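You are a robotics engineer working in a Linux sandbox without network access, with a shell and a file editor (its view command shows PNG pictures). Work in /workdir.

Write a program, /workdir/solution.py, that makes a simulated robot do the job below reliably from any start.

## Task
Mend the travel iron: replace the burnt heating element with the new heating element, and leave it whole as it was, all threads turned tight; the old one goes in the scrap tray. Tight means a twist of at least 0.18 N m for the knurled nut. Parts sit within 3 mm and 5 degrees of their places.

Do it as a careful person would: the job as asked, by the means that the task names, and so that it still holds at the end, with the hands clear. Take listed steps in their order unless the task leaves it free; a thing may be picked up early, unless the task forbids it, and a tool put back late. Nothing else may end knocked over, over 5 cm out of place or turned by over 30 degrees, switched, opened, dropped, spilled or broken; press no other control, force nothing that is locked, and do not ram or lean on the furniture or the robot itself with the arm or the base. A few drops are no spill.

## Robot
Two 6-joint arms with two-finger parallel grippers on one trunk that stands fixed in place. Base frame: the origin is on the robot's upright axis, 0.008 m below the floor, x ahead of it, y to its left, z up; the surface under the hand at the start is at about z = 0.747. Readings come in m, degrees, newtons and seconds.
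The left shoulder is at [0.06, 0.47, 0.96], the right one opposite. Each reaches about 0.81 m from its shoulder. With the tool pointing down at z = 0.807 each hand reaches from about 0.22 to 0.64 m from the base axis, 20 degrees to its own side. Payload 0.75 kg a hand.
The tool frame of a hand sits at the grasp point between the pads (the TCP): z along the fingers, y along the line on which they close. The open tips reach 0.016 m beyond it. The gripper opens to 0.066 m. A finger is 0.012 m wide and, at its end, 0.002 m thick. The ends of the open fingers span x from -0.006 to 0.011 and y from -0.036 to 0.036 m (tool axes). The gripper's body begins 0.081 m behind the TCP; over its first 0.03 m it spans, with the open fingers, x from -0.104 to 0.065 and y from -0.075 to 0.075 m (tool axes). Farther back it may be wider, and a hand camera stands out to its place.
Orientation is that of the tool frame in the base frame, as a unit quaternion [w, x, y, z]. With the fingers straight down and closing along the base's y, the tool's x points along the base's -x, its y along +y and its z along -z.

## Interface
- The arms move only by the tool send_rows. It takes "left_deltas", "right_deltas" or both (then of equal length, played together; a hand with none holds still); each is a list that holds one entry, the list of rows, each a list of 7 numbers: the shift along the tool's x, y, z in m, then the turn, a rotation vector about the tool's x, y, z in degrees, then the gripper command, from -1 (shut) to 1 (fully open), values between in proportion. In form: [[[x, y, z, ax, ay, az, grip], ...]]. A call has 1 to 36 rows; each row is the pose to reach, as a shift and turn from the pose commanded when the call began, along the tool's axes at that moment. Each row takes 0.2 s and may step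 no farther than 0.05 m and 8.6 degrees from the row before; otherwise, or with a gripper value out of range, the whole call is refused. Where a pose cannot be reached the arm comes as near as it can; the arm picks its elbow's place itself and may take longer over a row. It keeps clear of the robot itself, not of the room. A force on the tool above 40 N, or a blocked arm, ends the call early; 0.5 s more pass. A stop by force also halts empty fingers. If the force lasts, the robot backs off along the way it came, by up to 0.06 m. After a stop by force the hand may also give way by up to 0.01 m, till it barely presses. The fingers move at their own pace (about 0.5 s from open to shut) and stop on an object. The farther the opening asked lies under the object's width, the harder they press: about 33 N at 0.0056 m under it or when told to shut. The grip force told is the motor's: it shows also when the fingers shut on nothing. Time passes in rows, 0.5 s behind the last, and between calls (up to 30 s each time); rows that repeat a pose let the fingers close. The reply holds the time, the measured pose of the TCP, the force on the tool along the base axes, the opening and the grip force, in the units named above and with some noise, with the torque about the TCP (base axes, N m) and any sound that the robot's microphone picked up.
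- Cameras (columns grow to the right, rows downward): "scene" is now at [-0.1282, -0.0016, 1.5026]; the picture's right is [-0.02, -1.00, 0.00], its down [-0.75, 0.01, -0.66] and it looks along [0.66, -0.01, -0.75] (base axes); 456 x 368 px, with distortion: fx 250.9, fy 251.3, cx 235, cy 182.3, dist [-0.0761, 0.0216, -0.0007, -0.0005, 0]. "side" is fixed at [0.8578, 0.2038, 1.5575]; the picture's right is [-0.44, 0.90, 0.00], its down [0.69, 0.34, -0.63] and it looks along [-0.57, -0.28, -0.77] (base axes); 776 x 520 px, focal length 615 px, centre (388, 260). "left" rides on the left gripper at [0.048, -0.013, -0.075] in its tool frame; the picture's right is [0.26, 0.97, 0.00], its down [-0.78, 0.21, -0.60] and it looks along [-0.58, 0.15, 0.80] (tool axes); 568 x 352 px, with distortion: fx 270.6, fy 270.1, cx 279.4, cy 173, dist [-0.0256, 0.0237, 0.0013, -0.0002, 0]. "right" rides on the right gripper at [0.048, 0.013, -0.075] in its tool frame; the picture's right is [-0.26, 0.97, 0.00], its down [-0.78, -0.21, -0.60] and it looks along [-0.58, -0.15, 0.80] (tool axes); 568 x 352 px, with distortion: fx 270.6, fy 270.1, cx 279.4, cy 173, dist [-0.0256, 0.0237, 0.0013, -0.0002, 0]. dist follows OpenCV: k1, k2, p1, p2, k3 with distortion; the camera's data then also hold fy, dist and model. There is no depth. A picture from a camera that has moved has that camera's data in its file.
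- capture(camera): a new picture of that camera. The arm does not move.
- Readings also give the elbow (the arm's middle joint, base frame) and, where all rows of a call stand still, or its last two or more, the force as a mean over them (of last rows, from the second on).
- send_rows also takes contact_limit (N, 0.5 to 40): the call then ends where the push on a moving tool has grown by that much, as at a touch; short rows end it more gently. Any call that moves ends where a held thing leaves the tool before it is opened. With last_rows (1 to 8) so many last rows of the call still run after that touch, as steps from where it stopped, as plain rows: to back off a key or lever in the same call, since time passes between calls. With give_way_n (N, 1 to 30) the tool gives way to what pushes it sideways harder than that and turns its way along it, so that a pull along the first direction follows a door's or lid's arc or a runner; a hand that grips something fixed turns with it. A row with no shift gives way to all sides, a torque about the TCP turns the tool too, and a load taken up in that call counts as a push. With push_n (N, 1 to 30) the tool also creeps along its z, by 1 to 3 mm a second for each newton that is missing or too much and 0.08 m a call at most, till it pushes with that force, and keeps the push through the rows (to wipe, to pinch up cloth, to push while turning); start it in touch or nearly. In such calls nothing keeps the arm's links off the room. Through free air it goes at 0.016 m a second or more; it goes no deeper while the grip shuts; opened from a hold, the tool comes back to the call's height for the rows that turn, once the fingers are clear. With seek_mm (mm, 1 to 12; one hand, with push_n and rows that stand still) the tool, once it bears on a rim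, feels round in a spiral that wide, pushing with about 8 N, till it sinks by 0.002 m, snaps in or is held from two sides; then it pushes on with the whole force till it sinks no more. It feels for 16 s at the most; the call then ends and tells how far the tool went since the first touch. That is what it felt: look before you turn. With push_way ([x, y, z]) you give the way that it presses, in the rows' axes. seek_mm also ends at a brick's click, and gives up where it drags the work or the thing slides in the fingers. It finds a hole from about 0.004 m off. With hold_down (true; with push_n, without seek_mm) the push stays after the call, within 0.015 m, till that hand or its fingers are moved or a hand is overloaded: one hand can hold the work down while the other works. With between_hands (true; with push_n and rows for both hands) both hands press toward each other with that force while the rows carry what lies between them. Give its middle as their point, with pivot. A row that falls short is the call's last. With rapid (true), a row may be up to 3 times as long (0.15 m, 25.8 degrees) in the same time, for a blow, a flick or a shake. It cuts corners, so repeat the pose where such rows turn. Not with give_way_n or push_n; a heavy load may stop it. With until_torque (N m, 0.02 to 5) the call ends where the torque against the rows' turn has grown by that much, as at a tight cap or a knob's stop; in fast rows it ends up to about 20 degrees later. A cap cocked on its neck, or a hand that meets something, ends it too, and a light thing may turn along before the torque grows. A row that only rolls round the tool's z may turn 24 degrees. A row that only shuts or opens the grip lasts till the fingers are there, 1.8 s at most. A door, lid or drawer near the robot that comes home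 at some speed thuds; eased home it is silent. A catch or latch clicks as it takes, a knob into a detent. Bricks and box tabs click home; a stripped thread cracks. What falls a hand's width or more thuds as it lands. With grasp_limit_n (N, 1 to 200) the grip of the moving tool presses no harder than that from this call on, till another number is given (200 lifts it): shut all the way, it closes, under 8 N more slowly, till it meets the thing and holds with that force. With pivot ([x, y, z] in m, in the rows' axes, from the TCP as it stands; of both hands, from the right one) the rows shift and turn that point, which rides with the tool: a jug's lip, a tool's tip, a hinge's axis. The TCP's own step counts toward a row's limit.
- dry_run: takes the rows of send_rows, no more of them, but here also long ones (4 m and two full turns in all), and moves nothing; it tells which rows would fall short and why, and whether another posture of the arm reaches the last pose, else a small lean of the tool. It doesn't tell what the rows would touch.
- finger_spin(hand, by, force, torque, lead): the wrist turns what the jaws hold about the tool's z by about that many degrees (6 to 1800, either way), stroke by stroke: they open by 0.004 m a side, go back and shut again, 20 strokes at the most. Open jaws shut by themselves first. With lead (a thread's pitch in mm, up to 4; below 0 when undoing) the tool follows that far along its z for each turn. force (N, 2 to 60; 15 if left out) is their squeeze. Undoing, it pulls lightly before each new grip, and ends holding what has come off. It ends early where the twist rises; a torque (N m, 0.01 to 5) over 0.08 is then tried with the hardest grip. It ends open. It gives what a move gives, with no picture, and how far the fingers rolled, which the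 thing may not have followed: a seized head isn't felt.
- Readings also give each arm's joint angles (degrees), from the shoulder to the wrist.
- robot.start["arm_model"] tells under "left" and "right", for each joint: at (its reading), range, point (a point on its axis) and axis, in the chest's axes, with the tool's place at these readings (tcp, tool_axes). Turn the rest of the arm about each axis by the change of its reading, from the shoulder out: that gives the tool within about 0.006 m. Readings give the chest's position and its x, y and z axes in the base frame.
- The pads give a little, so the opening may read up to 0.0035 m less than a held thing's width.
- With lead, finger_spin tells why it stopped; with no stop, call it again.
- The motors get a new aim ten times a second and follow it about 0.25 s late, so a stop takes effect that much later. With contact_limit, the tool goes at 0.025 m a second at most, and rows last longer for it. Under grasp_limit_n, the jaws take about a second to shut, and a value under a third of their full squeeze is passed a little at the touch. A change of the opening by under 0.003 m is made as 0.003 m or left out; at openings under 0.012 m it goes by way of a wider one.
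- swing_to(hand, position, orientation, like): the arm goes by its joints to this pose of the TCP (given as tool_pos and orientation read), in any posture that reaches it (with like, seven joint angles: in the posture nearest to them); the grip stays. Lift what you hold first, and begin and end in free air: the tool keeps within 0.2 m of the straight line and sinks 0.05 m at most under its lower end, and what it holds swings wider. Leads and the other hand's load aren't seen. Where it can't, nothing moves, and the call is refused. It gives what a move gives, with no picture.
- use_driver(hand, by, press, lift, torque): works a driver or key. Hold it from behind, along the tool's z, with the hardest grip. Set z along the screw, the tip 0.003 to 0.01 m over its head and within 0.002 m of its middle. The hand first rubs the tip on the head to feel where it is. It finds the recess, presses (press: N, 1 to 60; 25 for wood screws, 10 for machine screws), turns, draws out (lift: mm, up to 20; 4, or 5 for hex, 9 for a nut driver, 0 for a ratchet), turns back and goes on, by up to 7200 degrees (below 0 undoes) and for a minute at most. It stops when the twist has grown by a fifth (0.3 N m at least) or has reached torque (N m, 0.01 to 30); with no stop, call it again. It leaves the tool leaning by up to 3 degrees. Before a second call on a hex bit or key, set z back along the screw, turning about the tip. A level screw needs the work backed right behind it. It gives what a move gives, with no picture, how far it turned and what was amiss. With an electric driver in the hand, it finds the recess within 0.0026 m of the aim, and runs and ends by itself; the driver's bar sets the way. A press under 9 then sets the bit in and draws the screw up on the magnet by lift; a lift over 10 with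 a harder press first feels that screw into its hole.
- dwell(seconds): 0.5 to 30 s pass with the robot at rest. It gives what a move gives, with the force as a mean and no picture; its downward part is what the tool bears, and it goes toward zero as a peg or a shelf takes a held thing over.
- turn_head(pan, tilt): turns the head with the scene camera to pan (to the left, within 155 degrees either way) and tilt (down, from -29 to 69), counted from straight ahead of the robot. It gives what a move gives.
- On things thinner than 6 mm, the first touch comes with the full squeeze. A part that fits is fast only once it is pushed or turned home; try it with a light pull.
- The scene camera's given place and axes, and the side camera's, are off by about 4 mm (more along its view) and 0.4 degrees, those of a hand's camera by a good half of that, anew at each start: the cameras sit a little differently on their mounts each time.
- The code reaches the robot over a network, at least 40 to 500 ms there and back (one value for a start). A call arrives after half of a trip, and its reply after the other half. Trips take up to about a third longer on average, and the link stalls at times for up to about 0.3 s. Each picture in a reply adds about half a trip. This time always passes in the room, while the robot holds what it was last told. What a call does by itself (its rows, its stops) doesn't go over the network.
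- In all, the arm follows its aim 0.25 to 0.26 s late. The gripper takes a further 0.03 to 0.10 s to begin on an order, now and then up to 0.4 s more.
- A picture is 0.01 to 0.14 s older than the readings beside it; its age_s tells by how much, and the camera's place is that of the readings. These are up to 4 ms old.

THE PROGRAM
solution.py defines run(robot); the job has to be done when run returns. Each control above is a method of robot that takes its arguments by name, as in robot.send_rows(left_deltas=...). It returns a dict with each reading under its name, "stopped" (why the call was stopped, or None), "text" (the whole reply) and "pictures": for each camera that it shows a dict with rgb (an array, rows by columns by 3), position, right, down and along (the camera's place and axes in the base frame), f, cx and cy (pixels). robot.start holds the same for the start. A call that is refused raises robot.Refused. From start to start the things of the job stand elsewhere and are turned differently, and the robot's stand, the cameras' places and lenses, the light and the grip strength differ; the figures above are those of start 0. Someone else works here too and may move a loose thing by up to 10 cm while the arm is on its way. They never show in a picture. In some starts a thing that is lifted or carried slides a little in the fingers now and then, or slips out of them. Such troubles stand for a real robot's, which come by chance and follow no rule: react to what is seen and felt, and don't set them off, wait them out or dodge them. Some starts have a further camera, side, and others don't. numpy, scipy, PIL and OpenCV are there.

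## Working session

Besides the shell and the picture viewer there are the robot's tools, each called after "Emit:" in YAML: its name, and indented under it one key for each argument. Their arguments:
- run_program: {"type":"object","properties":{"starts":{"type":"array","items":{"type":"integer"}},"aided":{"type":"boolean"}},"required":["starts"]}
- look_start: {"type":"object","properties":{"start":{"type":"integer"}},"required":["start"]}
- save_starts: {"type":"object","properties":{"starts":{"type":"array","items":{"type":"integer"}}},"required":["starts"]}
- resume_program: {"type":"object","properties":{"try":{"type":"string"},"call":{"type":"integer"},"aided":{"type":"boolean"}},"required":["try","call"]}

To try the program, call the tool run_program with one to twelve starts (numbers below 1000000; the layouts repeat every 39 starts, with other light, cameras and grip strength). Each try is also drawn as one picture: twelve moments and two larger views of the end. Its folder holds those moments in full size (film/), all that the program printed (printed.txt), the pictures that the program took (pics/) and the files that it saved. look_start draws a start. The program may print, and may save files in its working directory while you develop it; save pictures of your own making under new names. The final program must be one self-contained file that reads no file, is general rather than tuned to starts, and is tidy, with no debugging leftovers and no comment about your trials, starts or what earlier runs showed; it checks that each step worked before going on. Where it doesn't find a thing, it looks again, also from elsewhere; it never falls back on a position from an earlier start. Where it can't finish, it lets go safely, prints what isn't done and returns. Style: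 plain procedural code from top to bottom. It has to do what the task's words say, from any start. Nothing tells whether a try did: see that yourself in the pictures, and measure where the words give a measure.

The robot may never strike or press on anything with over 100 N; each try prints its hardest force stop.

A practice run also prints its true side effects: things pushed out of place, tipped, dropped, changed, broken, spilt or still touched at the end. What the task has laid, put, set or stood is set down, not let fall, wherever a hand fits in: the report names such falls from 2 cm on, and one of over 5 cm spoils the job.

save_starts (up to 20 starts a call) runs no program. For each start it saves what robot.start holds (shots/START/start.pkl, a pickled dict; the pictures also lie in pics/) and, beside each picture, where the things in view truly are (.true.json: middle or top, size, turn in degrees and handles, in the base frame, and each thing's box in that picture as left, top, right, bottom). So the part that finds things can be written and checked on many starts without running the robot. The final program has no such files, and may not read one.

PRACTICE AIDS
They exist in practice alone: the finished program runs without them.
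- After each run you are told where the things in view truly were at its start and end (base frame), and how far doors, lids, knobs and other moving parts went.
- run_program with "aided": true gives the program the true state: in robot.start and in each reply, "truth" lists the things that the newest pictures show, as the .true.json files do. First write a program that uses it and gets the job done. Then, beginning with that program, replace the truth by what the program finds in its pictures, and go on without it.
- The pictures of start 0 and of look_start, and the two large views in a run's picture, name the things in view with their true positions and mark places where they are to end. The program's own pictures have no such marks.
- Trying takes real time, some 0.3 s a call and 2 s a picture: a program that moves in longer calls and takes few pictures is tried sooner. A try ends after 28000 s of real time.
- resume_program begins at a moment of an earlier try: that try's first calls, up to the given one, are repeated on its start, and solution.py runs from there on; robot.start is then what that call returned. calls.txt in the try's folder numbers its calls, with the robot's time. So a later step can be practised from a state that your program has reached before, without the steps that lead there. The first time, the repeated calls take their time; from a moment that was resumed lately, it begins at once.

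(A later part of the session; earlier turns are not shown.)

```bash
cd /workdir && wc -l src/* && ls runs | tail -15 && cat dev/tr.sh && cat dev/sum.sh
```

```text
  100 src/a_geometry.py
   62 src/b_mesh.py
   76 src/c_models.py
  159 src/d_vision.py
  182 src/e_arms.py
  177 src/f_seeing.py
  255 src/g_planning.py
  370 src/h_handling.py
  171 src/i_finding.py
   88 src/j_job.py
 1640 total
037_start784
037_start785
037_start786
037_start787
038_start38
041_start38
041_start783
041_start787
041_start788
041_start789
041_start790
041_start791
041_start793
041_start794
041_start796
#!/bin/bash
# tr.sh run from to [all]
awk -v a=$2 -v b=$3 '$1>=a && $1<=b' /workdir/runs/$1/trace.txt | if [ -z "$4" ]; then grep -v '^[0-9]*    \. .*[0-9]  $'; else cat; fi | sed 's/burnt element/bur/g; s/new element/new/g; s/  */ /g; s/ron sole plate/sole/; s/send_ //' | cut -c1-170
#!/bin/bash
for r in /workdir/runs/$1*; do echo "== $(basename $r) $(tail -1 $r/trace.txt | cut -c1-60)"; grep -h "TROUBLE\|REFUSED" $r/trace.txt | cut -c1-130 | head -${2:-6}; grep -h " entered " $r/trace.txt | sed 's/ element//' | awk '{printf "%s%s ", $3,$4}'; echo; done
```

```bash
cd /workdir && cat src/g_planning.py src/j_job.py
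```

```text
# ---------------------------------------------------------------- planning

DOWN = turn("y", 180)
LOWEST, HIGHEST = np.array([[-60, -60, 28, -140, 14, -166], [110, 67.5, 165, 140, 120, 166]])
# Balls that cover the open hand: x, y, z and radius in the tool's frame.
HAND = np.array([(4, 35, 4, 8), (4, -35, 4, 8), (2, 42, -20, 16), (2, -42, -20, 16), (0, 50, -55, 26),
                 (0, -50, -55, 26), (48, 0, -85, 25), (0, 42, -112, 38), (0, -42, -112, 38), (-72, 0, -112, 36),
                 (0, 0, -150, 45), (0, 0, -200, 50)]) / 1000
# Where the fingertips take each part (x, z), and what the opening then reads.
GRIPS = {"handle": (0.0045, 0.081, 0.022), "nut": (0, 0.0415, 0.0245), "hood": (0.014, 0.0305, 0.0316),
         "burnt element": (0.011, 0.009, 0.0553), "new element": (0.011, 0.009, 0.0553)}


def nearest_arm(cell, point):
    return min(cell.arms, key=lambda arm: length(point[:2] - shoulder_of(arm)[:2]))


def other_arm(cell, arm):
    return cell.arms[arm is cell.arms[0]]


def in_reach(arm, pose):
    joints = joints_for(arm.hand, pose)
    return ((joints > LOWEST) & (joints < HIGHEST)).all() and all(length(joints - bad) > 20 for bad in arm.barred)


def cloud(cell, name, pose):
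    """Points all over a part."""
    model = MODELS[name]
    return apply(pose @ scaled(cell.size), np.vstack([model.points, model.points[model.faces].mean(1)])[::3])


def obstacles(cell, but=()):
    """What stands on the table, as points to look up."""
    carried = [arm.held for arm in cell.arms]
    return cKDTree(np.vstack([cell.clutter] + [cloud(cell, name, pose) for name, pose in cell.poses.items()
                                               if name not in but and name not in carried]))


def hand_balls(pose, opening):
    inward = np.sign(HAND[:, 1]) * (HAND[:, 2] > -0.06) * (WIDEST - opening) / 2
    return apply(pose, HAND[:, :3] - np.outer(inward, [0, 1, 0])), HAND[:, 3]


def room_from_robot(points):
    """Distance from the beam that carries the robot's shoulders, and from their columns."""
    columns = np.hypot(points[:, 0] - SHOULDER[0], np.abs(points[:, 1]) + SHOULDER[1]) - 0.09
    return np.minimum(np.maximum(points[:, 0] - 0.175, points[:, 2] - 0.835), columns)


def room_for_hand(cell, things, pose, opening=WIDEST):
    """The hand's least distance from the things, the table and the beam."""
    balls, radius = hand_balls(pose, opening)
    table = np.where(radius > 0.02, balls[:, 2] - cell.table, 1)
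    return (np.min([things.query(balls)[0], room_from_robot(balls), table], 0) - radius).min()


def travel(cell, arm, pose):
    """Go to the pose, as high over the things as the hand and its load need."""
    if arm.jolted:
        renew_aim(arm)
    start, things = meant(arm), obstacles(cell)
    load = cloud(cell, arm.held, arm.hold)[::3] if arm.held else apply(TIPS, HAND[:2, :3])
    for level in np.arange(min(start[2, 3], pose[2, 3]), 2, 0.015):
        ends = [raised(end, max(0, level - end[2, 3])) for end in (start, pose)]
        if level > cell.table + 0.2 or all(
                min(room_for_hand(cell, things, step), things.query(apply(step, load))[0].min(),
                    apply(step, load)[:, 2].min() - cell.table) > 0.022
                for step in between(arm.hand, *ends, np.linspace(0, 1, 25))):
            break
    glide(arm, *ends, pose, pace=0.02 if arm.held else 0.027)
    renew_aim(arm)
    check_arrival(arm, pose, 0.02)


def go_home(cell, arm):
    """Take the arm aside, out of the other's way and out of the head's view."""
    home = MIRROR[arm.hand] @ shift(0.3, -0.58, 1.03) @ turn("z", -25) @ DOWN @ MIRROR[arm.hand]
    if length(gap(where(arm), home)[:3]) > 0.03:
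        travel(cell, arm, home)


def vantage(cell, arm, point, distance, spin):
    """A pose from which the hand's camera sees the point, with the wrist rolled as near to spin as can be."""
    seen = apply(arm.mount, [0, -0.1 * distance, distance])
    outward = turn("z", bearing(point - shoulder_of(arm)))
    things, choices = obstacles(cell), []
    for lean in range(0, 60, 10):
        for yaw in range(0, 360, 15):
            pose = shift(*point) @ outward @ turn("y", -lean) @ turn("z", yaw) @ DOWN @ shift(*-seen)
            if in_reach(arm, pose) and room_for_hand(cell, things, pose) > 0.022:
                hidden = room_from_robot(np.linspace((pose @ arm.mount)[:3, 3], point - [0.07, 0, 0], 30)).min() < 0
                choices.append((abs(spin_of(arm, pose) - spin) + 3 * lean + 200 * hidden, pose))
    if not choices and distance < 0.45:
        return vantage(cell, arm, point, distance + 0.03, spin)
    if not choices:
        raise Trouble(f"the {arm.hand} hand can't get a view of {point.round(2)}")
    return min(choices, key=lambda choice: choice[0])[1]


def opening_for(cell, name):
    return min(GRIPS[name][2] * cell.size + 0.02, WIDEST)


def grasps(cell, name):
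    """Poses of the tool in the part's frame, the upright ones first."""
    x, z, _ = np.array(GRIPS[name]) * cell.size
    tips = [shift(x, 0, z) @ turn("y", lean) for lean in (0, 12, -12, 24, -24, 36, -36)]
    if "element" in name:
        tips += [shift(-back, 0, 0) @ tips[0] for back in (0.012, 0.024)]
    if name == "nut":
        tips = [turn("z", spin) @ tip for tip in tips[:5] for spin in range(0, 180, 30)]
    if name == "handle":
        tips += [shift(x, 0, 0.094 * cell.size) @ turn("x", side * lean) @ shift(0, 0, -depth)
                 for lean, depth in ((18, 0.013), (45, 0.008), (70, 0.004), (110, 0.004), (145, 0.008))
                 for side in (1, -1)]
    return [tip @ turn("z", spin) @ DOWN @ inverse(TIPS) for tip in tips for spin in (0, 180)]


def hover(pose):
    """The pose over a grasp from which the hand's camera sees the whole part."""
    return raised(pose, 0.055) @ shift(0.03, 0, 0)


def strain(arm, pose):
    """How awkward a pose is: leaning, near the wrist's stop or at arm's length."""
    joints = joints_for(arm.hand, pose)
    return tilt_of(pose @ TIPS @ DOWN) + abs(joints[5]) / 20 + 2 * max(0, 55 - joints[2])


def doubt(cell, name, place, grasp):
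    """How unsure a grasp is: off the part's balance, like one that has just failed, or leaning to an element's nose.

    That lets the fingertips ride up the tapering edge, unless the element lies high and they can reach under it.
    """
    tips = grasp @ TIPS
    failures = sum(np.allclose(tips[:, 2:], (failed @ TIPS)[:, 2:], atol=0.005) for failed in cell.failed_grasps)
    lies_flat = name in cell.stack or middle_of(cell, name, place)[2] < cell.table + 0.017
    return (2000 * abs(tips[0, 3] - GRIPS[name][0] * cell.size) + 50 * failures
            + (150 if lies_flat else 30) * ("element" in name and tips[0, 2] < -0.1))


def ways_to_grasp(cell, things, name, place, among):
    """Those (arm, grasp) pairs that work with the part at this place."""
    def works(arm, pose):
        return (tilt_of(pose @ DOWN) < 75 and in_reach(arm, pose) and in_reach(arm, hover(pose))
                and room_for_hand(cell, things, pose, opening_for(cell, name)) > 0.004)

    return [(arm, grasp) for arm, grasp in among if works(arm, place @ grasp)]


def free_places(cell, name, near, face, count):
    """Poses in which the part would lie on bare table, clear of all else, the roomiest and nearest first."""
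    own = cloud(cell, name, lying(cell, name, np.zeros(2), face))[::4]
    parts = cKDTree(np.vstack([cloud(cell, *part) for part in cell.poses.items() if part[0] != name])[:, :2])
    spots = cell.bare[np.argsort(length(cell.bare - near[:2]))[:count]]
    for margin in (0.055, 0.04, 0.025):
        for spot in spots[(parts.query(spots)[0] > margin) & (cell.taken.query(spots)[0] > margin / 2)]:
            for yaw in range(0, 360, 20):
                ground = apply(turn("z", yaw), own)[:, :2] + spot
                if cell.taken.query(ground)[0].min() > margin / 2 and parts.query(ground)[0].min() > margin:
                    yield lying(cell, name, spot, turn("z", yaw) @ face)


def parking_place(cell, arm, name, grasp):
    """A place for the part on bare table, well within the arm's reach."""
    things, iron = obstacles(cell), cell.poses["sole"][:3, 3]
    for face in FACES[name]:
        for place in free_places(cell, name, (iron + shoulder_of(arm) + [0.33, 0, 0]) / 2, face, 900):
            if (0.23 < length(place[:2, 3] - shoulder_of(arm)[:2]) < 0.56
                    and ways_to_grasp(cell, things, name, place, [(arm, grasp)])):
                return place
    raise Trouble(f"there is no room to put the {name} down")


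def best_move(cell, name, start, goals):
    """The arm, grasp and place for carrying the part to one of the goals, or else to a stop on the way.

    A part that lies askew is first set down on bare table.
    """
    things = obstacles(cell, but=cell.stack + [name])
    every = [(arm, grasp) for arm in cell.arms for grasp in grasps(cell, name)]
    square = [(arm, grasp) for arm, grasp in every if tilt_of(grasp @ DOWN) < (2 if name == "nut" else 40)]
    first = ways_to_grasp(cell, things if name in cell.stack else obstacles(cell, but=[name]), name, start, every)
    last = [ways_to_grasp(cell, things, name, goal, square) for goal in goals]

    def cost(arm, grasp, source, target):
        return strain(arm, source @ grasp) + strain(arm, target @ grasp) + doubt(cell, name, source, grasp)

    best = min((Record(arm=arm, grasp=grasp, place=goal, cost=cost(arm, grasp, start, goal))
                for goal, ways in zip(goals, last) for arm, grasp in ways
                if tilt_of(cell.poses[name]) < 4 and any(grasp is own for _, own in first)),
               key=lambda move: move.cost, default=None)
    for face in FACES[name] if first else ():
        for number, stop in enumerate(islice(free_places(cell, name, np.array([0.33, 0]), face, 300), 0, None, 5)):
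            detour = 25 + number / 15
            if best and best.cost < detour + 15:
                break
            onward = min((cost(arm, grasp, stop, goal) for goal, ways in zip(goals, last)
                          for arm, grasp in ways_to_grasp(cell, things, name, stop, ways)), default=400)
            for arm, grasp in ways_to_grasp(cell, things, name, stop, first):
                total = cost(arm, grasp, start, stop) + detour + onward
                if not best or total < best.cost:
                    best = Record(arm=arm, grasp=grasp, place=stop, cost=total)
    return best


def plan_move(cell, name, goals):
    """The next move for the part. Where the hand has no room to lean with it, it is taken as if it lay flat."""
    pose = cell.poses[name]
    move = best_move(cell, name, pose, goals)
    if move is None and 4 < tilt_of(pose) < 35:
        flat = lying(cell, name, middle_of(cell, name), turn("z", yaw_of(pose)))
        move = best_move(cell, name, flat, goals)
        if move:
            move.grasp, move.place = inverse(pose) @ flat @ move.grasp, move.place @ inverse(flat) @ pose
    if move is None:
        raise lose(cell, name, f"there is no way to carry the {name}")
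    return move


def way_out(arm, pose):
    """Poses by which a hand leaves the iron toward its own shoulder."""
    back = np.append((shoulder_of(arm) - pose[:3, 3])[:2], 0)
    clear = raised(pose @ shift(0, 0, -0.04), 0.012)
    return [raised(pose, 0.012), clear] + [shift(*back / length(back) * far) @ raised(clear, far / 3) for far in (0.05, 0.12)]


def plan_pull(cell):
    """The arm and grasp for the handle, and the other hand's pose for pressing on the hood, in the iron's frame."""
    iron, things, choices = cell.poses["sole"], obstacles(cell, but=cell.stack[:3]), []
    worker = nearest_arm(cell, iron[:3, 3])
    helper = other_arm(cell, worker)
    pulls = ways_to_grasp(cell, obstacles(cell, cell.stack), "handle", iron, [(worker, g) for g in grasps(cell, "handle")])
    outward = bearing(iron[:3, 3] - shoulder_of(helper))
    for (x, y, penalty), veer, lean, spin in product(
            ((0.083, 0, 5), (0.01, 0.029, 0), (0.01, -0.029, 0), (-0.055, 0.028, 10), (-0.055, -0.028, 10)),
            (0, 20, -20, 40, -40), (25, 35, 45, 55, 62), (0, 90, 180, 270)):
        pose = (shift(*apply(iron, np.array([x, y, 0.034]) * cell.size)) @ turn("z", outward + veer)
                @ turn("y", -lean) @ turn("z", spin) @ DOWN @ inverse(TIPS))
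        path = [pose] + way_out(helper, pose)
        if all(in_reach(helper, step) and room_for_hand(cell, things, step, 0.008) > 0.005 for step in path):
            balls = np.array([hand_balls(step, 0.008)[0] for step in path])
            for _, grasp in pulls:
                apart = min((length(balls[:, :, None] - hand_balls(raised(iron @ grasp, height), 0.025)[0])
                             - HAND[:, 3] - HAND[:, 3:]).min() for height in (0, 0.03))
                choices.append((penalty + abs(veer) / 4 + strain(helper, pose) / 2 + strain(worker, iron @ grasp)
                                + 100 * length(pose[:3, 3] - shoulder_of(helper)) + 2000 * max(0, 0.025 - apart),
                                grasp, inverse(iron) @ pose))
                LOGP(choices[-1][0], x, y, veer, lean, spin, round(apart * 1e3), round(tilt_of(grasp @ DOWN)))
    if not choices:
        raise Trouble("the hands can't both reach the iron")
    return worker, *min(choices, key=lambda choice: choice[0])[1:]


# ---------------------------------------------------------------- the job

def survey(cell, name):
    search(cell, name)
    map_table(cell, head_view(cell))


STEPS = (
    ("finding the iron", search, "sole"),
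    ("measuring the arms against the iron", calibrate, "sole"),
    ("finding the new element", survey, "new element"),
    ("pulling the handle off", take_off, "handle"),
    ("undoing the nut", take_off, "nut"),
    ("lifting the hood off", take_off, "hood"),
    ("putting the burnt element in the scrap tray", scrap, "burnt element"),
    ("fitting the new element", put_on, "new element"),
    ("fitting the hood", put_on, "hood"),
    ("starting the nut on its thread", put_on, "nut"),
    ("turning the nut tight", tighten, "nut"),
    ("pressing the handle home", put_on, "handle"),
)


def begin(robot):
    cell = Record(robot=robot, arms=[], poses={}, size=1.0, table=0.745, lost=set(), tray=None, clutter=np.zeros((0, 3)),
                  probes=0, failed_grasps=[], stack=["sole", "burnt element", "hood", "nut", "handle"])
    for hand in HANDS:
        arm = Record(robot=robot, hand=hand, offsets=np.zeros(6), slack=0, grip=WIDEST, held=None, heard="", barred=[])
        note(arm, robot.start)
        halt_here(arm)
        arm.mount = arm.stated_mount = inverse(where(arm)) @ make_view(robot.start["pictures"][hand]).pose
        cell.arms.append(arm)
    return cell


def on_pins(cell, name):
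    own = inverse(cell.poses["sole"]) @ cell.poses[name]
    off = apply(own - np.eye(4), MIDDLES[name] * cell.size)
    return (length(off[:2]) < 0.005 and abs(off[2]) < (0.012 if name in ("nut", "handle") else 0.004)
            and tilt_of(own) < 10 and (name == "nut" or abs(yaw_of(own)) < 5))


def empty_hand(cell, arm):
    if arm.held and grips(cell, arm, arm.held, 0.014):
        park(cell, arm)
    elif arm.grip < WIDEST:
        cell.lost |= {arm.held} - {None}
        let_go(cell, arm)


def recover(cell):
    """After trouble, empty the hands and find what has been lost."""
    for arm in cell.arms:
        empty_hand(cell, arm)
    for name in [name for name in MODELS if name in cell.lost]:
        search(cell, name)
        if name not in cell.stack and on_pins(cell, name):
            cell.stack.append(name)
            cell.poses[name] = cell.poses["sole"]


def persist(cell, words, step, name):
    """Try a step till it works. Tells whether it did."""
    for _ in range(7):
        try:
            recover(cell)
            step(cell, name)
            return True
        except (Trouble, cell.robot.Refused) as trouble:
            print(f"While {words}: {trouble}")
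    return False


def run(robot):
    cell = begin(robot)
    for number, step in enumerate(STEPS):
        if not persist(cell, *step):
            print("Not done:", "; ".join(words for words, _, _ in STEPS[number:]))
            break
    else:
        print("The iron is mended.")
    for arm in cell.arms:
        with suppress(Trouble, robot.Refused):
            empty_hand(cell, arm)
        with suppress(Trouble, robot.Refused):
            go_home(cell, arm)
```

```bash
cd /workdir && cat src/h_handling.py
```

```text
# ---------------------------------------------------------------- handling

# How high over its seat a part is when it meets the pins' tips.
ENTRY = {"burnt element": 0.045, "new element": 0.045, "hood": 0.029, "nut": 0.015, "handle": 0.0135}
SNUG, TIGHT = 0.12, 0.29  # N m; tight is 0.18 and a margin for the friction in the wrist.
SWING = 150  # How far the wrist rolls to either side of its middle.


def go_to(cell, arm, pose):
    """Go to the pose with the other arm out of the way; an empty hand opens."""
    go_home(cell, other_arm(cell, arm))
    if not arm.held:
        arm.grip = WIDEST
    travel(cell, arm, pose)


def look_from(cell, arm, pose, name):
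    go_to(cell, arm, pose)
    locate(cell, arm, name)


def look_at(cell, arm, name, spin):
    look_from(cell, arm, vantage(cell, arm, middle_of(cell, name), 0.22, spin), name)


def touch_table(cell, arm):
    """Set the fingertips on bare table. Gives the joints' readings there."""
    grasp = grasps(cell, "nut")[0]
    pose = parking_place(cell, arm, "nut", grasp) @ grasp
    go_to(cell, arm, raised(pose, 0.05))
    arm.grip = 0.013
    glide(arm, raised(pose, 0.006), pace=0.005)
    touched, joints = touch_down(arm, 0.026), arm.joints
    glide(arm, raised(pose, 0.05), pace=0.01)
    if not touched:
        raise Trouble("the fingers don't find the table")
    return joints


def calibrate(cell, name):
    """Learn the arms' errors and the iron's size: with each hand, look at it from all sides and touch the table."""
    sightings, worker = [], nearest_arm(cell, middle_of(cell, name))
    for arm in (other_arm(cell, worker), worker):
        views = []
        for distance, spin in ((0.3, -40), (0.22, -130), (0.2, 0), (0.22, 130), (0.3, 50)):
            go_to(cell, arm, vantage(cell, arm, middle_of(cell, "nut"), distance, spin))
            views.append(hand_view(arm))
            pose = recognise(cell, views[-1], cell.stack)
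            if pose is None:
                raise lose(cell, name, "the iron is not where it was")
            cell.poses.update(dict.fromkeys(cell.stack, pose))
            sightings.append((arm, arm.joints, inverse(views[-1].pose @ scaled(cell.size)) @ pose @ scaled(cell.size)))
        fit_mount(arm, views)
    fit_offsets(cell, sightings, [])
    map_table(cell, head_view(cell))
    fit_offsets(cell, sightings, [(arm, touch_table(cell, arm)) for arm in cell.arms])


def grips(cell, arm, name, within):
    return abs(arm.opening - GRIPS[name][2] * cell.size) < within


def close_on(cell, arm, name):
    """Shut the fingers on a part. They push it to their middle; the tall handle tips rather than slides."""
    arm.heard = ""
    set_grip(arm, 0)
    hold = inverse(where(arm)) @ cell.poses[name]
    if not grips(cell, arm, name, 0.004 if abs(hold[1, 2]) < 0.15 else 0.009):
        raise lose(cell, name, f"the fingers missed the {name}")
    off = apply(hold, np.array([GRIPS[name][0], 0, GRIPS[name][1] + 0.01]) * cell.size)[1]
    arm.hold = turn("x", -np.degrees(off / 0.055) * (name == "handle")) @ shift(0, -off, 0) @ hold


def take_hold(cell, arm, name, grasp):
    """Close the fingers on a part, after a last look at it."""
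    def tool(height):
        return raised(cell.poses[name] @ grasp, height)

    look_from(cell, arm, hover(tool(0)), name)
    arm.grip = opening_for(cell, name)
    glide(arm, tool(0.03), pace=0.012)
    home_in(arm, tool(0.018), 0.001)
    cell.failed_grasps.append(grasp)
    if touch_down(arm, 0.018) and gap(tool(0), where(arm))[2] > 0.011:
        raise lose(cell, name, f"the fingers met something on their way to the {name}")
    close_on(cell, arm, name)
    cell.failed_grasps.clear()


def lift(cell, arm, name):
    """Lift the part in the fingers clear of the table or the pins. Gives a view of it."""
    height = 0.03
    if name in cell.stack:
        cell.stack.remove(name)
        height = ENTRY[name] * cell.size + 0.015 - height_over_seat(cell, arm)
    arm.held = name
    glide(arm, raised(meant(arm), height), pace=0.005)
    return see_load(cell, arm)


def height_over_seat(cell, arm):
    return (inverse(cell.poses["sole"]) @ where(arm) @ arm.hold)[2, 3]


def let_go(cell, arm):
    if arm.held:
        cell.poses[arm.held], arm.held = where(arm) @ arm.hold, None
    start = raised(meant(arm), gap(meant(arm), where(arm))[2])
    set_grip(arm, min(arm.opening + 0.02, WIDEST))
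    glide(arm, raised(start @ shift(0, 0, -0.025), 0.002), raised(start @ shift(0, 0, -0.03), 0.03), pace=0.01)
    set_grip(arm, WIDEST)


def set_down(cell, arm, place):
    """Lower the held part till its place bears it, and see where it has come to lie."""
    name = arm.held
    travel(cell, arm, raised(place, 0.025) @ inverse(arm.hold))
    see_load(cell, arm)
    glide(arm, *[raised(place, height) @ inverse(arm.hold) for height in (0.015, 0.004)], pace=0.004)
    touch_down(arm, 0.014)
    let_go(cell, arm)
    locate(cell, arm, name)


def park(cell, arm):
    set_down(cell, arm, parking_place(cell, arm, arm.held, inverse(arm.hold)))


def pick_up(cell, name, move):
    take_hold(cell, move.arm, name, move.grasp)
    lift(cell, move.arm, name)


def bring_in_reach(cell, name, goals):
    """Change hands on the table till one arm can carry the part to one of the goals. Gives that last move."""
    for _ in range(4):
        move = plan_move(cell, name, goals)
        if any(move.place is goal for goal in goals):
            return move
        pick_up(cell, name, move)
        set_down(cell, move.arm, move.place)
    raise Trouble(f"the {name} doesn't get within reach")


def pull_handle(cell):
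    """Pull the handle off its pins while the other hand holds the iron down."""
    worker, grasp, press = plan_pull(cell)
    helper = other_arm(cell, worker)
    take_hold(cell, worker, "handle", grasp)
    start, spot = meant(worker), cell.poses["sole"] @ press
    path = way_out(helper, spot)
    helper.grip = 0.008
    travel(cell, helper, path[-1])
    try:
        glide(helper, *path[-2::-1], spot, pace=0.012)
        for pull in range(4, 33, 4):
            glide(helper, spot, push=helper.push + 3 * (helper.force[2] < min(pull + 8, 24)))
            glide(worker, raised(start, 0.003), push=-pull)
            if "pop" in worker.heard or height_over_seat(cell, worker) > 0.007:
                lift(cell, worker, "handle")
                return worker
        raise Trouble("the handle doesn't come off")
    finally:
        glide(worker, meant(worker))
        glide(helper, spot)
        glide(helper, *path, pace=0.015)
        helper.grip = WIDEST
        go_home(cell, helper)


def over_stud(cell, arm, height, spin):
    """The tool's pose for a nut that high above its seat, spin degrees clockwise from the wrist's middle."""
    nut, grasp = raised(cell.poses["sole"], height), grasps(cell, "nut")[0]
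    return nut @ turn("z", spin_of(arm, nut @ grasp) - spin) @ grasp


def go_to_nut(cell, spin):
    arm = nearest_arm(cell, middle_of(cell, "nut"))
    look_from(cell, arm, over_stud(cell, arm, 0.06, spin), "sole")
    arm.grip = opening_for(cell, "nut")
    glide(arm, over_stud(cell, arm, 0.028, spin), pace=0.012)
    return arm


def grip_nut(cell, arm, spin):
    """With the open fingers over the nut, wind the wrist back and take a new grip. Gives the nut's height."""
    roll(arm, spin - spin_of(arm, meant(arm)), 23, np.eye(4))
    height = height_on_pins(cell, arm, "nut")
    home_in(arm, over_stud(cell, arm, max(height, 0.003), spin), 0.001)
    close_on(cell, arm, "nut")
    glide(arm, meant(arm), push=4)
    return height


def leave_nut(cell, arm):
    if arm.push:
        glide(arm, meant(arm))
    set_grip(arm, opening_for(cell, "nut"))
    glide(arm, raised(meant(arm), 0.02))
    renew_aim(arm)


def nut_comes_off(cell, arm):
    """Lift the nut if it follows a light pull, and see that the iron stays behind."""
    start, level = meant(arm), where(arm)[2, 3]
    glide(arm, raised(start, 0.009), pace=0.004)
    LOG('pull', 0, (where(arm)[2, 3] - level) * 1e3)
    if where(arm)[2, 3] > level + 0.004:
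        view = lift(cell, arm, "nut")
        poses, _ = fit(cell, view, {part: cell.poses[part] for part in cell.stack}, LOOSE)
        LOG('clear', gap(poses["sole"], where(arm) @ arm.hold)[2] * 1e3)
        if gap(poses["sole"], where(arm) @ arm.hold)[2] > 0.018:
            return True
        arm.held = None
        cell.stack.append("nut")
    glide(arm, start, pace=0.004)
    return False


def undo_nut(cell):
    """Unscrew the nut stroke by stroke. It is free some strokes after it has risen by 4.5 mm."""
    arm, high_strokes = go_to_nut(cell, SWING), 0
    for _ in range(18):
        high_strokes += grip_nut(cell, arm, SWING) > 0.0045
        roll(arm, -15, 1.5)
        roll(arm, 15 - 2 * SWING)
        TRUE('nut', 'hood')
        if high_strokes > 2 and nut_comes_off(cell, arm):
            return arm
        leave_nut(cell, arm)
    raise Trouble("the nut doesn't come off")


def take_off(cell, name):
    if name in cell.stack and name != "hood":
        return park(cell, pull_handle(cell) if name == "handle" else undo_nut(cell))
    move = bring_in_reach(cell, name, [cell.poses["sole"]])
    pick_up(cell, name, move)
    park(cell, move.arm)


def in_tray(cell, name):
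    find_tray(cell)
    return (np.abs(apply(inverse(cell.tray), middle_of(cell, name))) < [0.045, 0.035, 0.02]).all()


def scrap(cell, name):
    if in_tray(cell, name):
        return
    foot = shift(-MIDDLES[name][0] * cell.size, 0, -0.012 * cell.size)
    move = bring_in_reach(cell, name, [cell.tray @ turn("z", spin) @ foot for spin in (0, 180)])
    pick_up(cell, name, move)
    set_down(cell, move.arm, move.place)
    if not in_tray(cell, name):
        raise Trouble(f"the {name} has missed the scrap tray")


def over_seat(cell, arm, height):
    """The tool's pose that holds its part so high above the seat."""
    return cell.poses["sole"] @ shift(0, 0, height) @ inverse(arm.hold)


def enter_pins(cell, arm):
    """Lower the held part till the pins are in its holes, trying round about while it rests on their tips.

    Gives the trim with which it went in.
    """
    entry = ENTRY[arm.held] * cell.size
    for attempt in range(4 if arm.held == "handle" else 8):
        travel(cell, arm, over_seat(cell, arm, entry + 0.02))
        view = locate(cell, arm, "sole") if arm.held == "nut" else see_load(cell, arm)
        if not view.shows_load:
            raise Trouble(f"the {arm.held} has slid in the fingers")
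        cell.probes += 1
        aside = shift(*turn("z", 137 * cell.probes)[:3, 0] * 0.0014 * np.sqrt(attempt))
        trim = home_in(arm, aside @ over_seat(cell, arm, entry + 0.005), 0.0006)
        TRUE(arm.held, 'hood')
        pose = nudged(aside @ over_seat(cell, arm, entry - 0.004), trim)
        glide(arm, pose, pace=0.002)
        LOG('touched', round(entry * 1e3, 1), to_step(inverse(cell.poses["sole"]) @ where(arm) @ arm.hold) * MM)
        if entry < 0.02:
            glide(arm, raised(pose, -0.002), push=6)
        else:
            touch_down(arm, 0.004)
        LOG('entered', arm.held, attempt, round(entry * 1e3, 1), to_step(inverse(cell.poses["sole"]) @ where(arm) @ arm.hold) * MM)
        TRUE(arm.held, 'hood')
        height = height_over_seat(cell, arm)
        glide(arm, nudged(aside @ over_seat(cell, arm, height), trim), push=arm.push / 2)
        if height < entry - 0.0045:
            return trim
    raise Trouble(f"the {arm.held} doesn't go on")


def press_home(arm, pose):
    """Press harder and harder, till the fit snaps or the arm's force limit is near."""
    for push in range(6, 40, 3):
        glide(arm, pose, push=push)
        if "snap" in arm.heard or length(arm.force) > 35:
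            break
    glide(arm, pose)
    if "snap" not in arm.heard:
        raise Trouble(f"the {arm.held} doesn't snap home")


def put_on(cell, name):
    """Put a part on the iron's pins, unless it is on them already."""
    if name in cell.stack:
        return
    move = bring_in_reach(cell, name, [cell.poses["sole"]])
    arm, seated = move.arm, move.place @ move.grasp
    look_from(cell, arm, hover(seated), "sole")
    pick_up(cell, name, move)
    if name == "nut":
        arm.hold = arm.hold @ turn("z", -SWING - spin_of(arm, seated))
    trim = enter_pins(cell, arm)
    if name == "nut":
        roll(arm, 2 * SWING, until_torque=SNUG)
    elif name == "handle":
        press_home(arm, nudged(over_seat(cell, arm, 0.001), trim))
    else:
        glide(arm, nudged(over_seat(cell, arm, 0.007), trim), pace=0.003)
        touch_down(arm, 0.011)
    height = height_over_seat(cell, arm)
    LOG('height', name, height * 1e3)
    if height > 0.012:
        raise Trouble(f"the {name} doesn't reach its seat")
    let_go(cell, arm)
    cell.stack.append(name)
    cell.poses[name] = raised(cell.poses["sole"], height if name == "nut" else 0)
    if height_on_pins(cell, arm, name) > (0.012 if name == "nut" else 0.004):
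        cell.stack.remove(name)
        raise Trouble(f"the {name} is not down on its seat")
    TRUE(name, 'hood')


def wring(arm):
    """Turn the snug nut on by small steps, till it is well tight or the pads slide. Gives the highest torque."""
    glide(arm, meant(arm), push=7)
    torques = [0]
    for _ in range(22):
        roll(arm, 2, 1)
        TRUE('nut', 'hood')
        torques.append(arm.moment[2])
        if min(torques[-2:]) > TIGHT + 0.05:
            break
    return np.convolve(torques, [0.5, 0.5]).max()


def tighten(cell, name):
    """Run the nut down and turn it tight. Where it binds before it is down, turn it back."""
    put_on(cell, name)
    arm, snug = go_to_nut(cell, -SWING), False
    for _ in range(24):
        down = grip_nut(cell, arm, -SWING) < 0.003
        torque = 0
        if snug and down:
            LOG('CASE wring')
            torque = wring(arm)
            snug = torque > SNUG + 0.04
        else:
            snug = bool(roll(arm, 2 * SWING, until_torque=SNUG))
            TRUE(name, 'hood')
        if snug and not down:
            roll(arm, -SWING - spin_of(arm, meant(arm)))
        leave_nut(cell, arm)
        if torque > TIGHT:
            return print(f"The nut is tight: {torque:.2f} N m at the wrist.")
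    raise Trouble("the nut doesn't get tight")
```

```bash
cd /workdir && cat src/e_arms.py src/i_finding.py; sed -n 1,200p src/c_models.py | grep -n "FACES\|MIDDLES" 
```

```text
# ---------------------------------------------------------------- arms

SHOULDER = np.array([0.06, -0.47, 0.96])
UPPER_ARM, ELBOW_SET, FOREARM, WRIST = 0.30585, 11.227, 0.3, 0.1997
MIRROR = {"left": np.diag([1.0, -1, 1, 1]), "right": np.eye(4)}
STIFFNESS = np.array([0.75, 4.6, 4.0, 1.3, 2.5, 0.18])  # N m per degree
WIDEST = 0.066
# The fingertips lie beside the tool's z. Their own z is the line from the wrist's centre.
TIPS = shift(0.004, 0, 0.016) @ turn("y", 1.062)


def shoulder_of(arm):
    return apply(MIRROR[arm.hand], SHOULDER)


def tool_at(hand, joints):
    """Forward kinematics."""
    pose = (shift(*SHOULDER) @ turn("z", joints[0]) @ turn("y", joints[1] + ELBOW_SET) @ shift(0, 0, UPPER_ARM)
            @ turn("y", joints[2] - ELBOW_SET) @ shift(0, 0, FOREARM)
            @ turn("z", joints[3]) @ turn("y", joints[4]) @ turn("z", joints[5]) @ shift(0, 0, WRIST))
    return MIRROR[hand] @ pose @ MIRROR[hand]


def joints_for(hand, pose):
    """Inverse kinematics, elbow up. Out of reach, the arm is stretched."""
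    pose = MIRROR[hand] @ pose @ MIRROR[hand]
    wrist = pose[:3, 3] - WRIST * pose[:3, 2] - SHOULDER
    span = min(length(wrist), 0.6005)
    slope = bearing([wrist[2], length(wrist[:2])])
    upper, fore = (np.degrees(np.arccos(np.clip((a * a + span * span - b * b) / (2 * a * span), -1, 1)))
                   for a, b in ((UPPER_ARM, FOREARM), (FOREARM, UPPER_ARM)))
    rest = turn("y", -slope - fore) @ turn("z", -bearing(wrist)) @ pose
    return np.array([bearing(wrist), slope - upper - ELBOW_SET, upper + fore + ELBOW_SET,
                     bearing(rest[:2, 2]), tilt_of(rest), bearing(rest[2, :2] * [-1, 1])])


def spin_of(arm, pose):
    """How far the last joint is rolled from its middle at this pose, clockwise as seen along the tool."""
    return joints_for(arm.hand, pose)[5] * MIRROR[arm.hand][1, 1]


def note(arm, reply):
    """Keep the arm's readings from a reply."""
    pose = shift(*reply[arm.hand + "_tool_pos"])
    pose[:3, :3] = Rotation.from_quat(np.roll(reply[arm.hand + "_orientation"], -1)).as_matrix()
    arm.joints = joints_for(arm.hand, pose)
    arm.opening = reply[arm.hand + "_opening"]
    arm.force, arm.moment = np.array(reply[arm.hand + "_force"]), np.array(reply[arm.hand + "_moment"])
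    arm.heard += reply.get("heard") or ""


def where(arm):
    return tool_at(arm.hand, arm.joints + arm.offsets)


def meant(arm):
    """Where the tool was last sent."""
    return tool_at(arm.hand, arm.goal + arm.offsets)


def droop(joints):
    """How far each joint sags under its aim, and how far friction makes it trail."""
    reach = np.sin(np.radians([joints[1] + ELBOW_SET, joints[1] + joints[2]])) @ [UPPER_ARM, FOREARM]
    return np.array([0, 2.3 * reach, 0.45, 0, 0, 0]), np.array([0.08, 1.6 * reach, 0.3, 0.2, 0.2, 0.2])


def renew_aim(arm):
    """In free air, tell the arm its aim outright: rows only add to the last one, so their errors add up."""
    pose = tool_at(arm.hand, arm.aim)
    with suppress(arm.robot.Refused):
        note(arm, arm.robot.swing_to(
            hand=arm.hand, position=pose[:3, 3].tolist(), like=np.insert(arm.aim, 2, 0).tolist(),
            orientation=np.roll(Rotation.from_matrix(pose[:3, :3]).as_quat(), 1).tolist()))
        arm.jolted = False


def halt_here(arm):
    arm.aim, arm.goal, arm.push, arm.jolted = arm.joints - droop(arm.joints)[0], arm.joints, 0, True


def send(arm, steps, **options):
    """Send rows with the present grip. Tells why the call was stopped, if it was."""
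    rows = [[*map(float, step), float(np.clip(2 * arm.grip / WIDEST - 1, -1, 1))] for step in steps]
    try:
        reply = arm.robot.send_rows(**{arm.hand + "_deltas": [rows]}, **options)
    except arm.robot.Refused:
        halt_here(arm)
        raise
    note(arm, reply)
    if reply["stopped"]:
        halt_here(arm)
    return reply["stopped"]


def play(arm, aims):
    for first in range(0, len(aims), 28):
        origin, batch = inverse(tool_at(arm.hand, arm.aim)), aims[first:first + 28]
        stopped = send(arm, [to_step(origin @ tool_at(arm.hand, aim)) for aim in batch])
        if stopped:
            raise Trouble(stopped)
        arm.aim = batch[-1]


def between(hand, start, end, shares):
    """Poses on a straight line, along which the wrist turns as its joints allow."""
    a, b = joints_for(hand, start), joints_for(hand, end)
    poses = [tool_at(hand, a + share * (b - a)) for share in shares]
    for pose, share in zip(poses, shares):
        pose[:3, 3] = start[:3, 3] + share * (end[:3, 3] - start[:3, 3])
    return poses


def glide(arm, *poses, pace=0.025, push=0):
    """Move straight through the poses, leading the joints by their sag and friction.

    The last pose is leant on with push newtons, downward.
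    """
    path, start = [], meant(arm)
    for end in poses:
        change = joints_for(arm.hand, end) - joints_for(arm.hand, start)
        turning = np.abs(change[[0, 3, 5]]).sum() + abs(change[[1, 2, 4]].sum())
        count = int(max(length(gap(start, end)[:3]) / pace, turning / 4.5, abs(push - arm.push) / 4)) + 1
        even = np.arange(1, count + 1) / count
        path += between(arm.hand, start, end, even * even * (3 - 2 * even))
        start = end
    aims = []
    for pose, force in zip(path, np.linspace(arm.push, push, len(path) + 1)[1:]):
        joints = joints_for(arm.hand, pose) - arm.offsets
        sag, trail = droop(joints)
        arm.goal, arm.slack = joints, np.clip(arm.slack + 6 * (joints - arm.goal), -trail, trail)
        heights = np.array([tool_at(arm.hand, joints + nudge)[2, 3] for nudge in np.eye(7, 6)])
        aims.append(joints - sag + arm.slack - force * np.degrees(heights[:6] - heights[6]) / STIFFNESS)
    arm.push = push
    play(arm, aims + aims[-1:])


def check_arrival(arm, pose, within):
    """Where the arm falls short of a pose, that pose is not planned for again."""
    if length(gap(where(arm), pose)[:3]) > within:
        arm.barred.append(joints_for(arm.hand, pose))
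        halt_here(arm)
        raise Trouble(f"the {arm.hand} arm can't get to {pose[:3, 3].round(2)}")


def home_in(arm, pose, within):
    """Come down to the pose again and again till the readings agree. Gives the trim that this took."""
    trim = np.zeros(6)
    for attempt in range(12):
        glide(arm, raised(nudged(pose, trim), 0.012), nudged(pose, trim), pace=0.005)
        check_arrival(arm, nudged(pose, trim), 0.015)
        miss = gap(where(arm), pose)
        if length(miss[:2]) < within and abs(miss[2]) < 0.002:
            break
        trim += miss / (1.3 + 0.6 * attempt)
    return trim


def touch_down(arm, depth):
    """Lower the tool by steps till it is held up, and tell whether it was. The arm is stiffer near its shoulder."""
    reach = length((where(arm)[:3, 3] - shoulder_of(arm))[:2])
    count, free = int(depth / np.clip(0.028 * reach ** 2, 0.0012, 0.004)) + 1, arm.force[2]
    for _ in range(count):
        level = where(arm)[2, 3]
        glide(arm, raised(meant(arm), -depth / count), pace=0.0025)
        if where(arm)[2, 3] > level - depth / count / 2 and arm.force[2] > max(free, 2) + 3.5:
            return True
    return False


def roll(arm, angle, pace=8.4, about=TIPS, **options):
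    """Turn the wrist alone, clockwise as seen along the tool. Tells whether that was stopped."""
    angles = np.linspace(0, angle, int(abs(angle) / pace) + 2)[1:]
    steps = [about @ turn("z", part) @ inverse(about) for part in angles]
    arm.aim, arm.goal = (joints_for(arm.hand, tool_at(arm.hand, joints) @ steps[-1]) for joints in (arm.aim, arm.goal))
    return send(arm, [[*step[:3, 3], *about[:3, 2] * part] for step, part in zip(steps, angles)], **options)


def set_grip(arm, opening, **options):
    arm.grip = opening
    send(arm, np.zeros((2, 6)), **options)


# ---------------------------------------------------------------- finding

def table_grid(step):
    return np.mgrid[0.15:0.8:step, -0.75:0.75:step].transpose(1, 2, 0)


def look_up(view, image, points, outside):
    """An image's values where these points show."""
    seen = apply(inverse(view.pose), points)
    pixels = to_pixels(view, seen)
    shown = in_picture(view, pixels, 0) & (seen[..., 2] > 0.03)
    values = image[tuple(np.moveaxis(np.rint(pixels * shown[..., None]).astype(int), -1, 0)[::-1])]
    values[~shown] = outside
    return values


def on_table(cell, spots, height=0):
    return np.insert(spots, 2, cell.table + height, -1)


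def materials(cell, view):
    """For each pixel, the chance of each material."""
    tints = tint(view.rgb)
    samples, table = look_up(view, tints, on_table(cell, table_grid(0.01)), 9).reshape(-1, 3), TABLE_TINT
    for width in (0.12, 0.08, 0.05, 0.04, 0.03, 0.03):
        weights = np.exp(-0.5 * length((samples - table) / [0.6, width, width]) ** 2)
        table = (weights @ samples + table) / (weights.sum() + 1)
    misses = ((tints[:, :, None] - table - TINTS) / TINT_SPREADS) ** 2
    chances = (1 + misses.sum(-1) / 6) ** -4.5 / TINT_SPREADS.prod(-1)
    return chances / chances.sum(-1, keepdims=True)


def plan_view(cell, names, pose):
    """Points on and around the parts as seen from high above, with the material at each."""
    corners = apply(pose @ scaled(cell.size), np.vstack([MODELS[name].points for name in names]))
    low, high = corners.min(0) - 0.012, corners.max(0) + 0.012
    rays = np.mgrid[low[0]:high[0]:17j, low[1]:high[1]:11j].reshape(2, -1).T * [1, -1] / 9
    camera = shift(0, 0, cell.table + 9) @ turn("x", 180)
    depth, stuff = cast_rays(rays, parts_seen(cell, camera, dict.fromkeys(names, pose)))
    return apply(camera, np.c_[rays * depth[:, None], depth]), stuff


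def likely_poses(cell, view, names, count):
    """Poses on the table at which the picture's colours suit the parts, the best first."""
    chances = materials(cell, view)
    chances[..., 0] = chances[..., :3] @ [1, 0.3, 1]
    scored = []
    for face in FACES[names[0]]:
        pose = lying(cell, names[0], np.zeros(2), face)
        points, stuff = plan_view(cell, names, pose)
        weights = np.where(stuff > 0, 0.65 / np.sum(stuff > 0), 0.35 / np.sum(stuff == 0))
        own = cv2.dilate(chances[..., np.unique(stuff)[1:]].sum(-1), None)
        spots = table_grid(0.006).reshape(-1, 2)
        spots = spots[look_up(view, own, on_table(cell, spots, points[stuff > 0, 2].mean() - cell.table), 0) > 0.5]
        spots = np.insert(spots[::len(spots) // 3000 + 1], 2, 0, 1)
        index = np.arange(own.size).reshape(own.shape)
        for yaw in range(0, 360, 12):
            pixels = look_up(view, index, spots[:, None] + apply(turn("z", yaw), points), -1)
            scores = np.log(0.05 + (pixels >= 0) * chances.reshape(own.size, -1)[pixels, stuff]) @ weights
            scored += [(scores[i], spots[i], turn("z", yaw) @ pose) for i in np.argsort(-scores)[:150]]
    chosen = []
    for score, spot, pose in sorted(scored, key=lambda entry: -entry[0]):
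        if score > -2 and len(chosen) < count and all(
                length(spot - near) > 0.05 or length(gap(pose, other)[3:]) > 60 for near, other in chosen):
            chosen.append((spot, pose))
    return [shift(*spot) @ pose for spot, pose in chosen]


def recognise(cell, view, names):
    """The pose at which both the contours and the colours of the parts show in the view, or None."""
    chances, found, guesses = materials(cell, view), [], [cell.poses[name] for name in names[:1] if name in cell.poses]
    for guess, height in product(likely_poses(cell, view, names, 5), (0,) if "sole" in names else (0.005, 0.04)):
        guesses.append(nearer(cell, view, names[0], guess, height))
    for guess in guesses:
        poses = dict.fromkeys(names, guess)
        for spread in (1.5 * LOOSE, LOOSE):
            poses, share = fit(cell, view, poses, spread)
        points, stuff = plan_view(cell, names, poses[names[0]])
        seen = apply(inverse(view.pose), points[stuff > 0])
        _, shown = cast_rays(seen[:, :2] / seen[:, 2:], parts_seen(cell, view.pose, poses))
        colour = look_up(view, chances, points[stuff > 0], 0)[np.arange(len(shown)), shown].mean()
        LOG('   candidate %.2f %.2f' % (share, colour), middle_of(cell, names[0], poses[names[0]]) * 1e3)
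        if share > 0.44 and colour > 0.27:
            found.append((share + colour / 2, poses[names[0]]))
    return max(found, key=lambda entry: entry[0], default=(0, None))[1]


def map_table(cell, view):
    """Note where the table is bare, and where something other than a tray or a known part stands on it."""
    spots = table_grid(0.015)
    chances = look_up(view, cv2.blur(materials(cell, view), (3, 3)), on_table(cell, spots), 0)
    _, patches = cv2.connectedComponents(np.uint8(chances[..., 0] > 0.5), connectivity=4)
    if not patches.any():
        raise Trouble("the table doesn't show")
    bare = patches == np.bincount(patches[patches > 0]).argmax()
    top = cv2.fillConvexPoly(np.zeros(bare.shape, np.uint8), cv2.convexHull(cv2.findNonZero(np.uint8(bare))), 1)
    seen = apply(inverse(view.pose), on_table(cell, spots)).reshape(-1, 3)
    known = cast_rays(seen[:, :2] / seen[:, 2:], parts_seen(cell, view.pose, cell.poses))[1].reshape(bare.shape) > 0
    flat = chances[..., [STUFF.red, STUFF.cloth, STUFF.blue, STUFF.black]].sum(-1) > 0.5
    clutter = cv2.morphologyEx(top & ~bare & ~cv2.dilate(np.uint8(known | flat), None), cv2.MORPH_OPEN, None) > 0
    cell.bare, cell.taken, cell.clutter = spots[bare], cKDTree(spots[~bare]), on_table(cell, spots[clutter], 0.09)


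def red_patches(cell, view):
    """The red patches on the table, the most tray-like first: pose, and how far the shape is from a tray's."""
    bare, patches = materials(cell, view)[..., 0], []
    red = cv2.morphologyEx(np.uint8(tint(view.rgb)[..., 1] > 0.55), cv2.MORPH_OPEN, None)
    for border in cv2.findContours(red, cv2.RETR_EXTERNAL, cv2.CHAIN_APPROX_NONE)[0]:
        rim = cv2.convexHull(np.float32(on_level(view, border, cell.table + 0.01)[:, :2] * 1000))
        middle, sides, angle = cv2.minAreaRect(rim)
        pose = shift(*np.array(middle) / 1000, cell.table + 0.005) @ turn("z", angle + 90 * (sides[0] < sides[1]))
        around = on_table(cell, (middle + 1.3 * (rim[:, 0] - middle)) / 1000)
        if min(sides) > 20 and look_up(view, bare, around, 0).mean() > 0.25:
            misfit = abs(max(sides) / 200 - 1), abs(min(sides) / 120 - 1), 1 - cv2.contourArea(rim) / np.prod(sides)
            patches.append((pose, max(misfit)))
    return sorted(patches, key=lambda patch: patch[1])


def head_view(cell):
    for arm in cell.arms:
        go_home(cell, arm)
    cell.robot.turn_head(pan=0, tilt=52)
    return make_view(cell.robot.capture(camera="scene")["pictures"]["scene"])


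def look_for(cell, words, last, glimpses, find):
    """Look with the hands till find gives a pose: at its last place, where the head glimpses it, then all over."""
    def spots():
        yield from last
        yield from glimpses(head_view(cell))
        yield from ((x, y) for y in (0.1, 0.3, 0.5, -0.1, -0.3, -0.5) for x in (0.3, 0.5))

    for spot, spin in zip(spots(), cycle((0, 90, -90))):
        point = on_table(cell, np.clip(spot[:2], (0.22, -0.7), (0.65, 0.7)), 0.02)
        arm = nearest_arm(cell, point)
        go_to(cell, arm, vantage(cell, arm, point, 0.33, spin))
        pose = find(hand_view(arm))
        if pose is not None:
            return pose
    raise Trouble(f"the {words} is nowhere to be seen")


def find_tray(cell):
    cell.tray = look_for(cell, "scrap tray", [] if cell.tray is None else [cell.tray[:3, 3]],
                         lambda view: [pose[:3, 3] for pose, _ in red_patches(cell, view)[:2] * 2],
                         lambda view: next((pose for pose, misfit in red_patches(cell, view) if misfit < 0.17), None))


def search(cell, name):
    """Find a loose part, or the sole with all that is on it, wherever it has got to."""
    names, last = cell.stack if name == "sole" else [name], cell.poses.get(name)

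    def find(view):
        pose = recognise(cell, view, names)
        if pose is None:
            return None
        if name == "sole":
            return lying(cell, name, middle_of(cell, name, pose), turn("z", yaw_of(pose)))
        if name == "handle" and pose[:3, 0] @ last[:3, 0] < 0:
            pose = pose @ shift(2 * MIDDLES[name][0] * cell.size, 0, 0) @ turn("z", 180)
        cell.poses[name] = pose
        with suppress(Trouble):
            look_at(cell, nearest_arm(cell, middle_of(cell, name)), name, 0)
            return cell.poses[name]

    found = look_for(cell, name, [] if last is None else [middle_of(cell, name)],
                     lambda view: [middle_of(cell, name, pose) for pose in likely_poses(cell, view, names, 5)], find)
    cell.poses.update(dict.fromkeys(names, found))
    cell.lost.discard(name)


70:MIDDLES = {name: (model.points.min(0) + model.points.max(0)) / 2 for name, model in MODELS.items()}
72:FACES = {name: [np.eye(4)] for name in MODELS}
73:FACES["handle"] += [turn("x", 91), turn("x", -91)]
```

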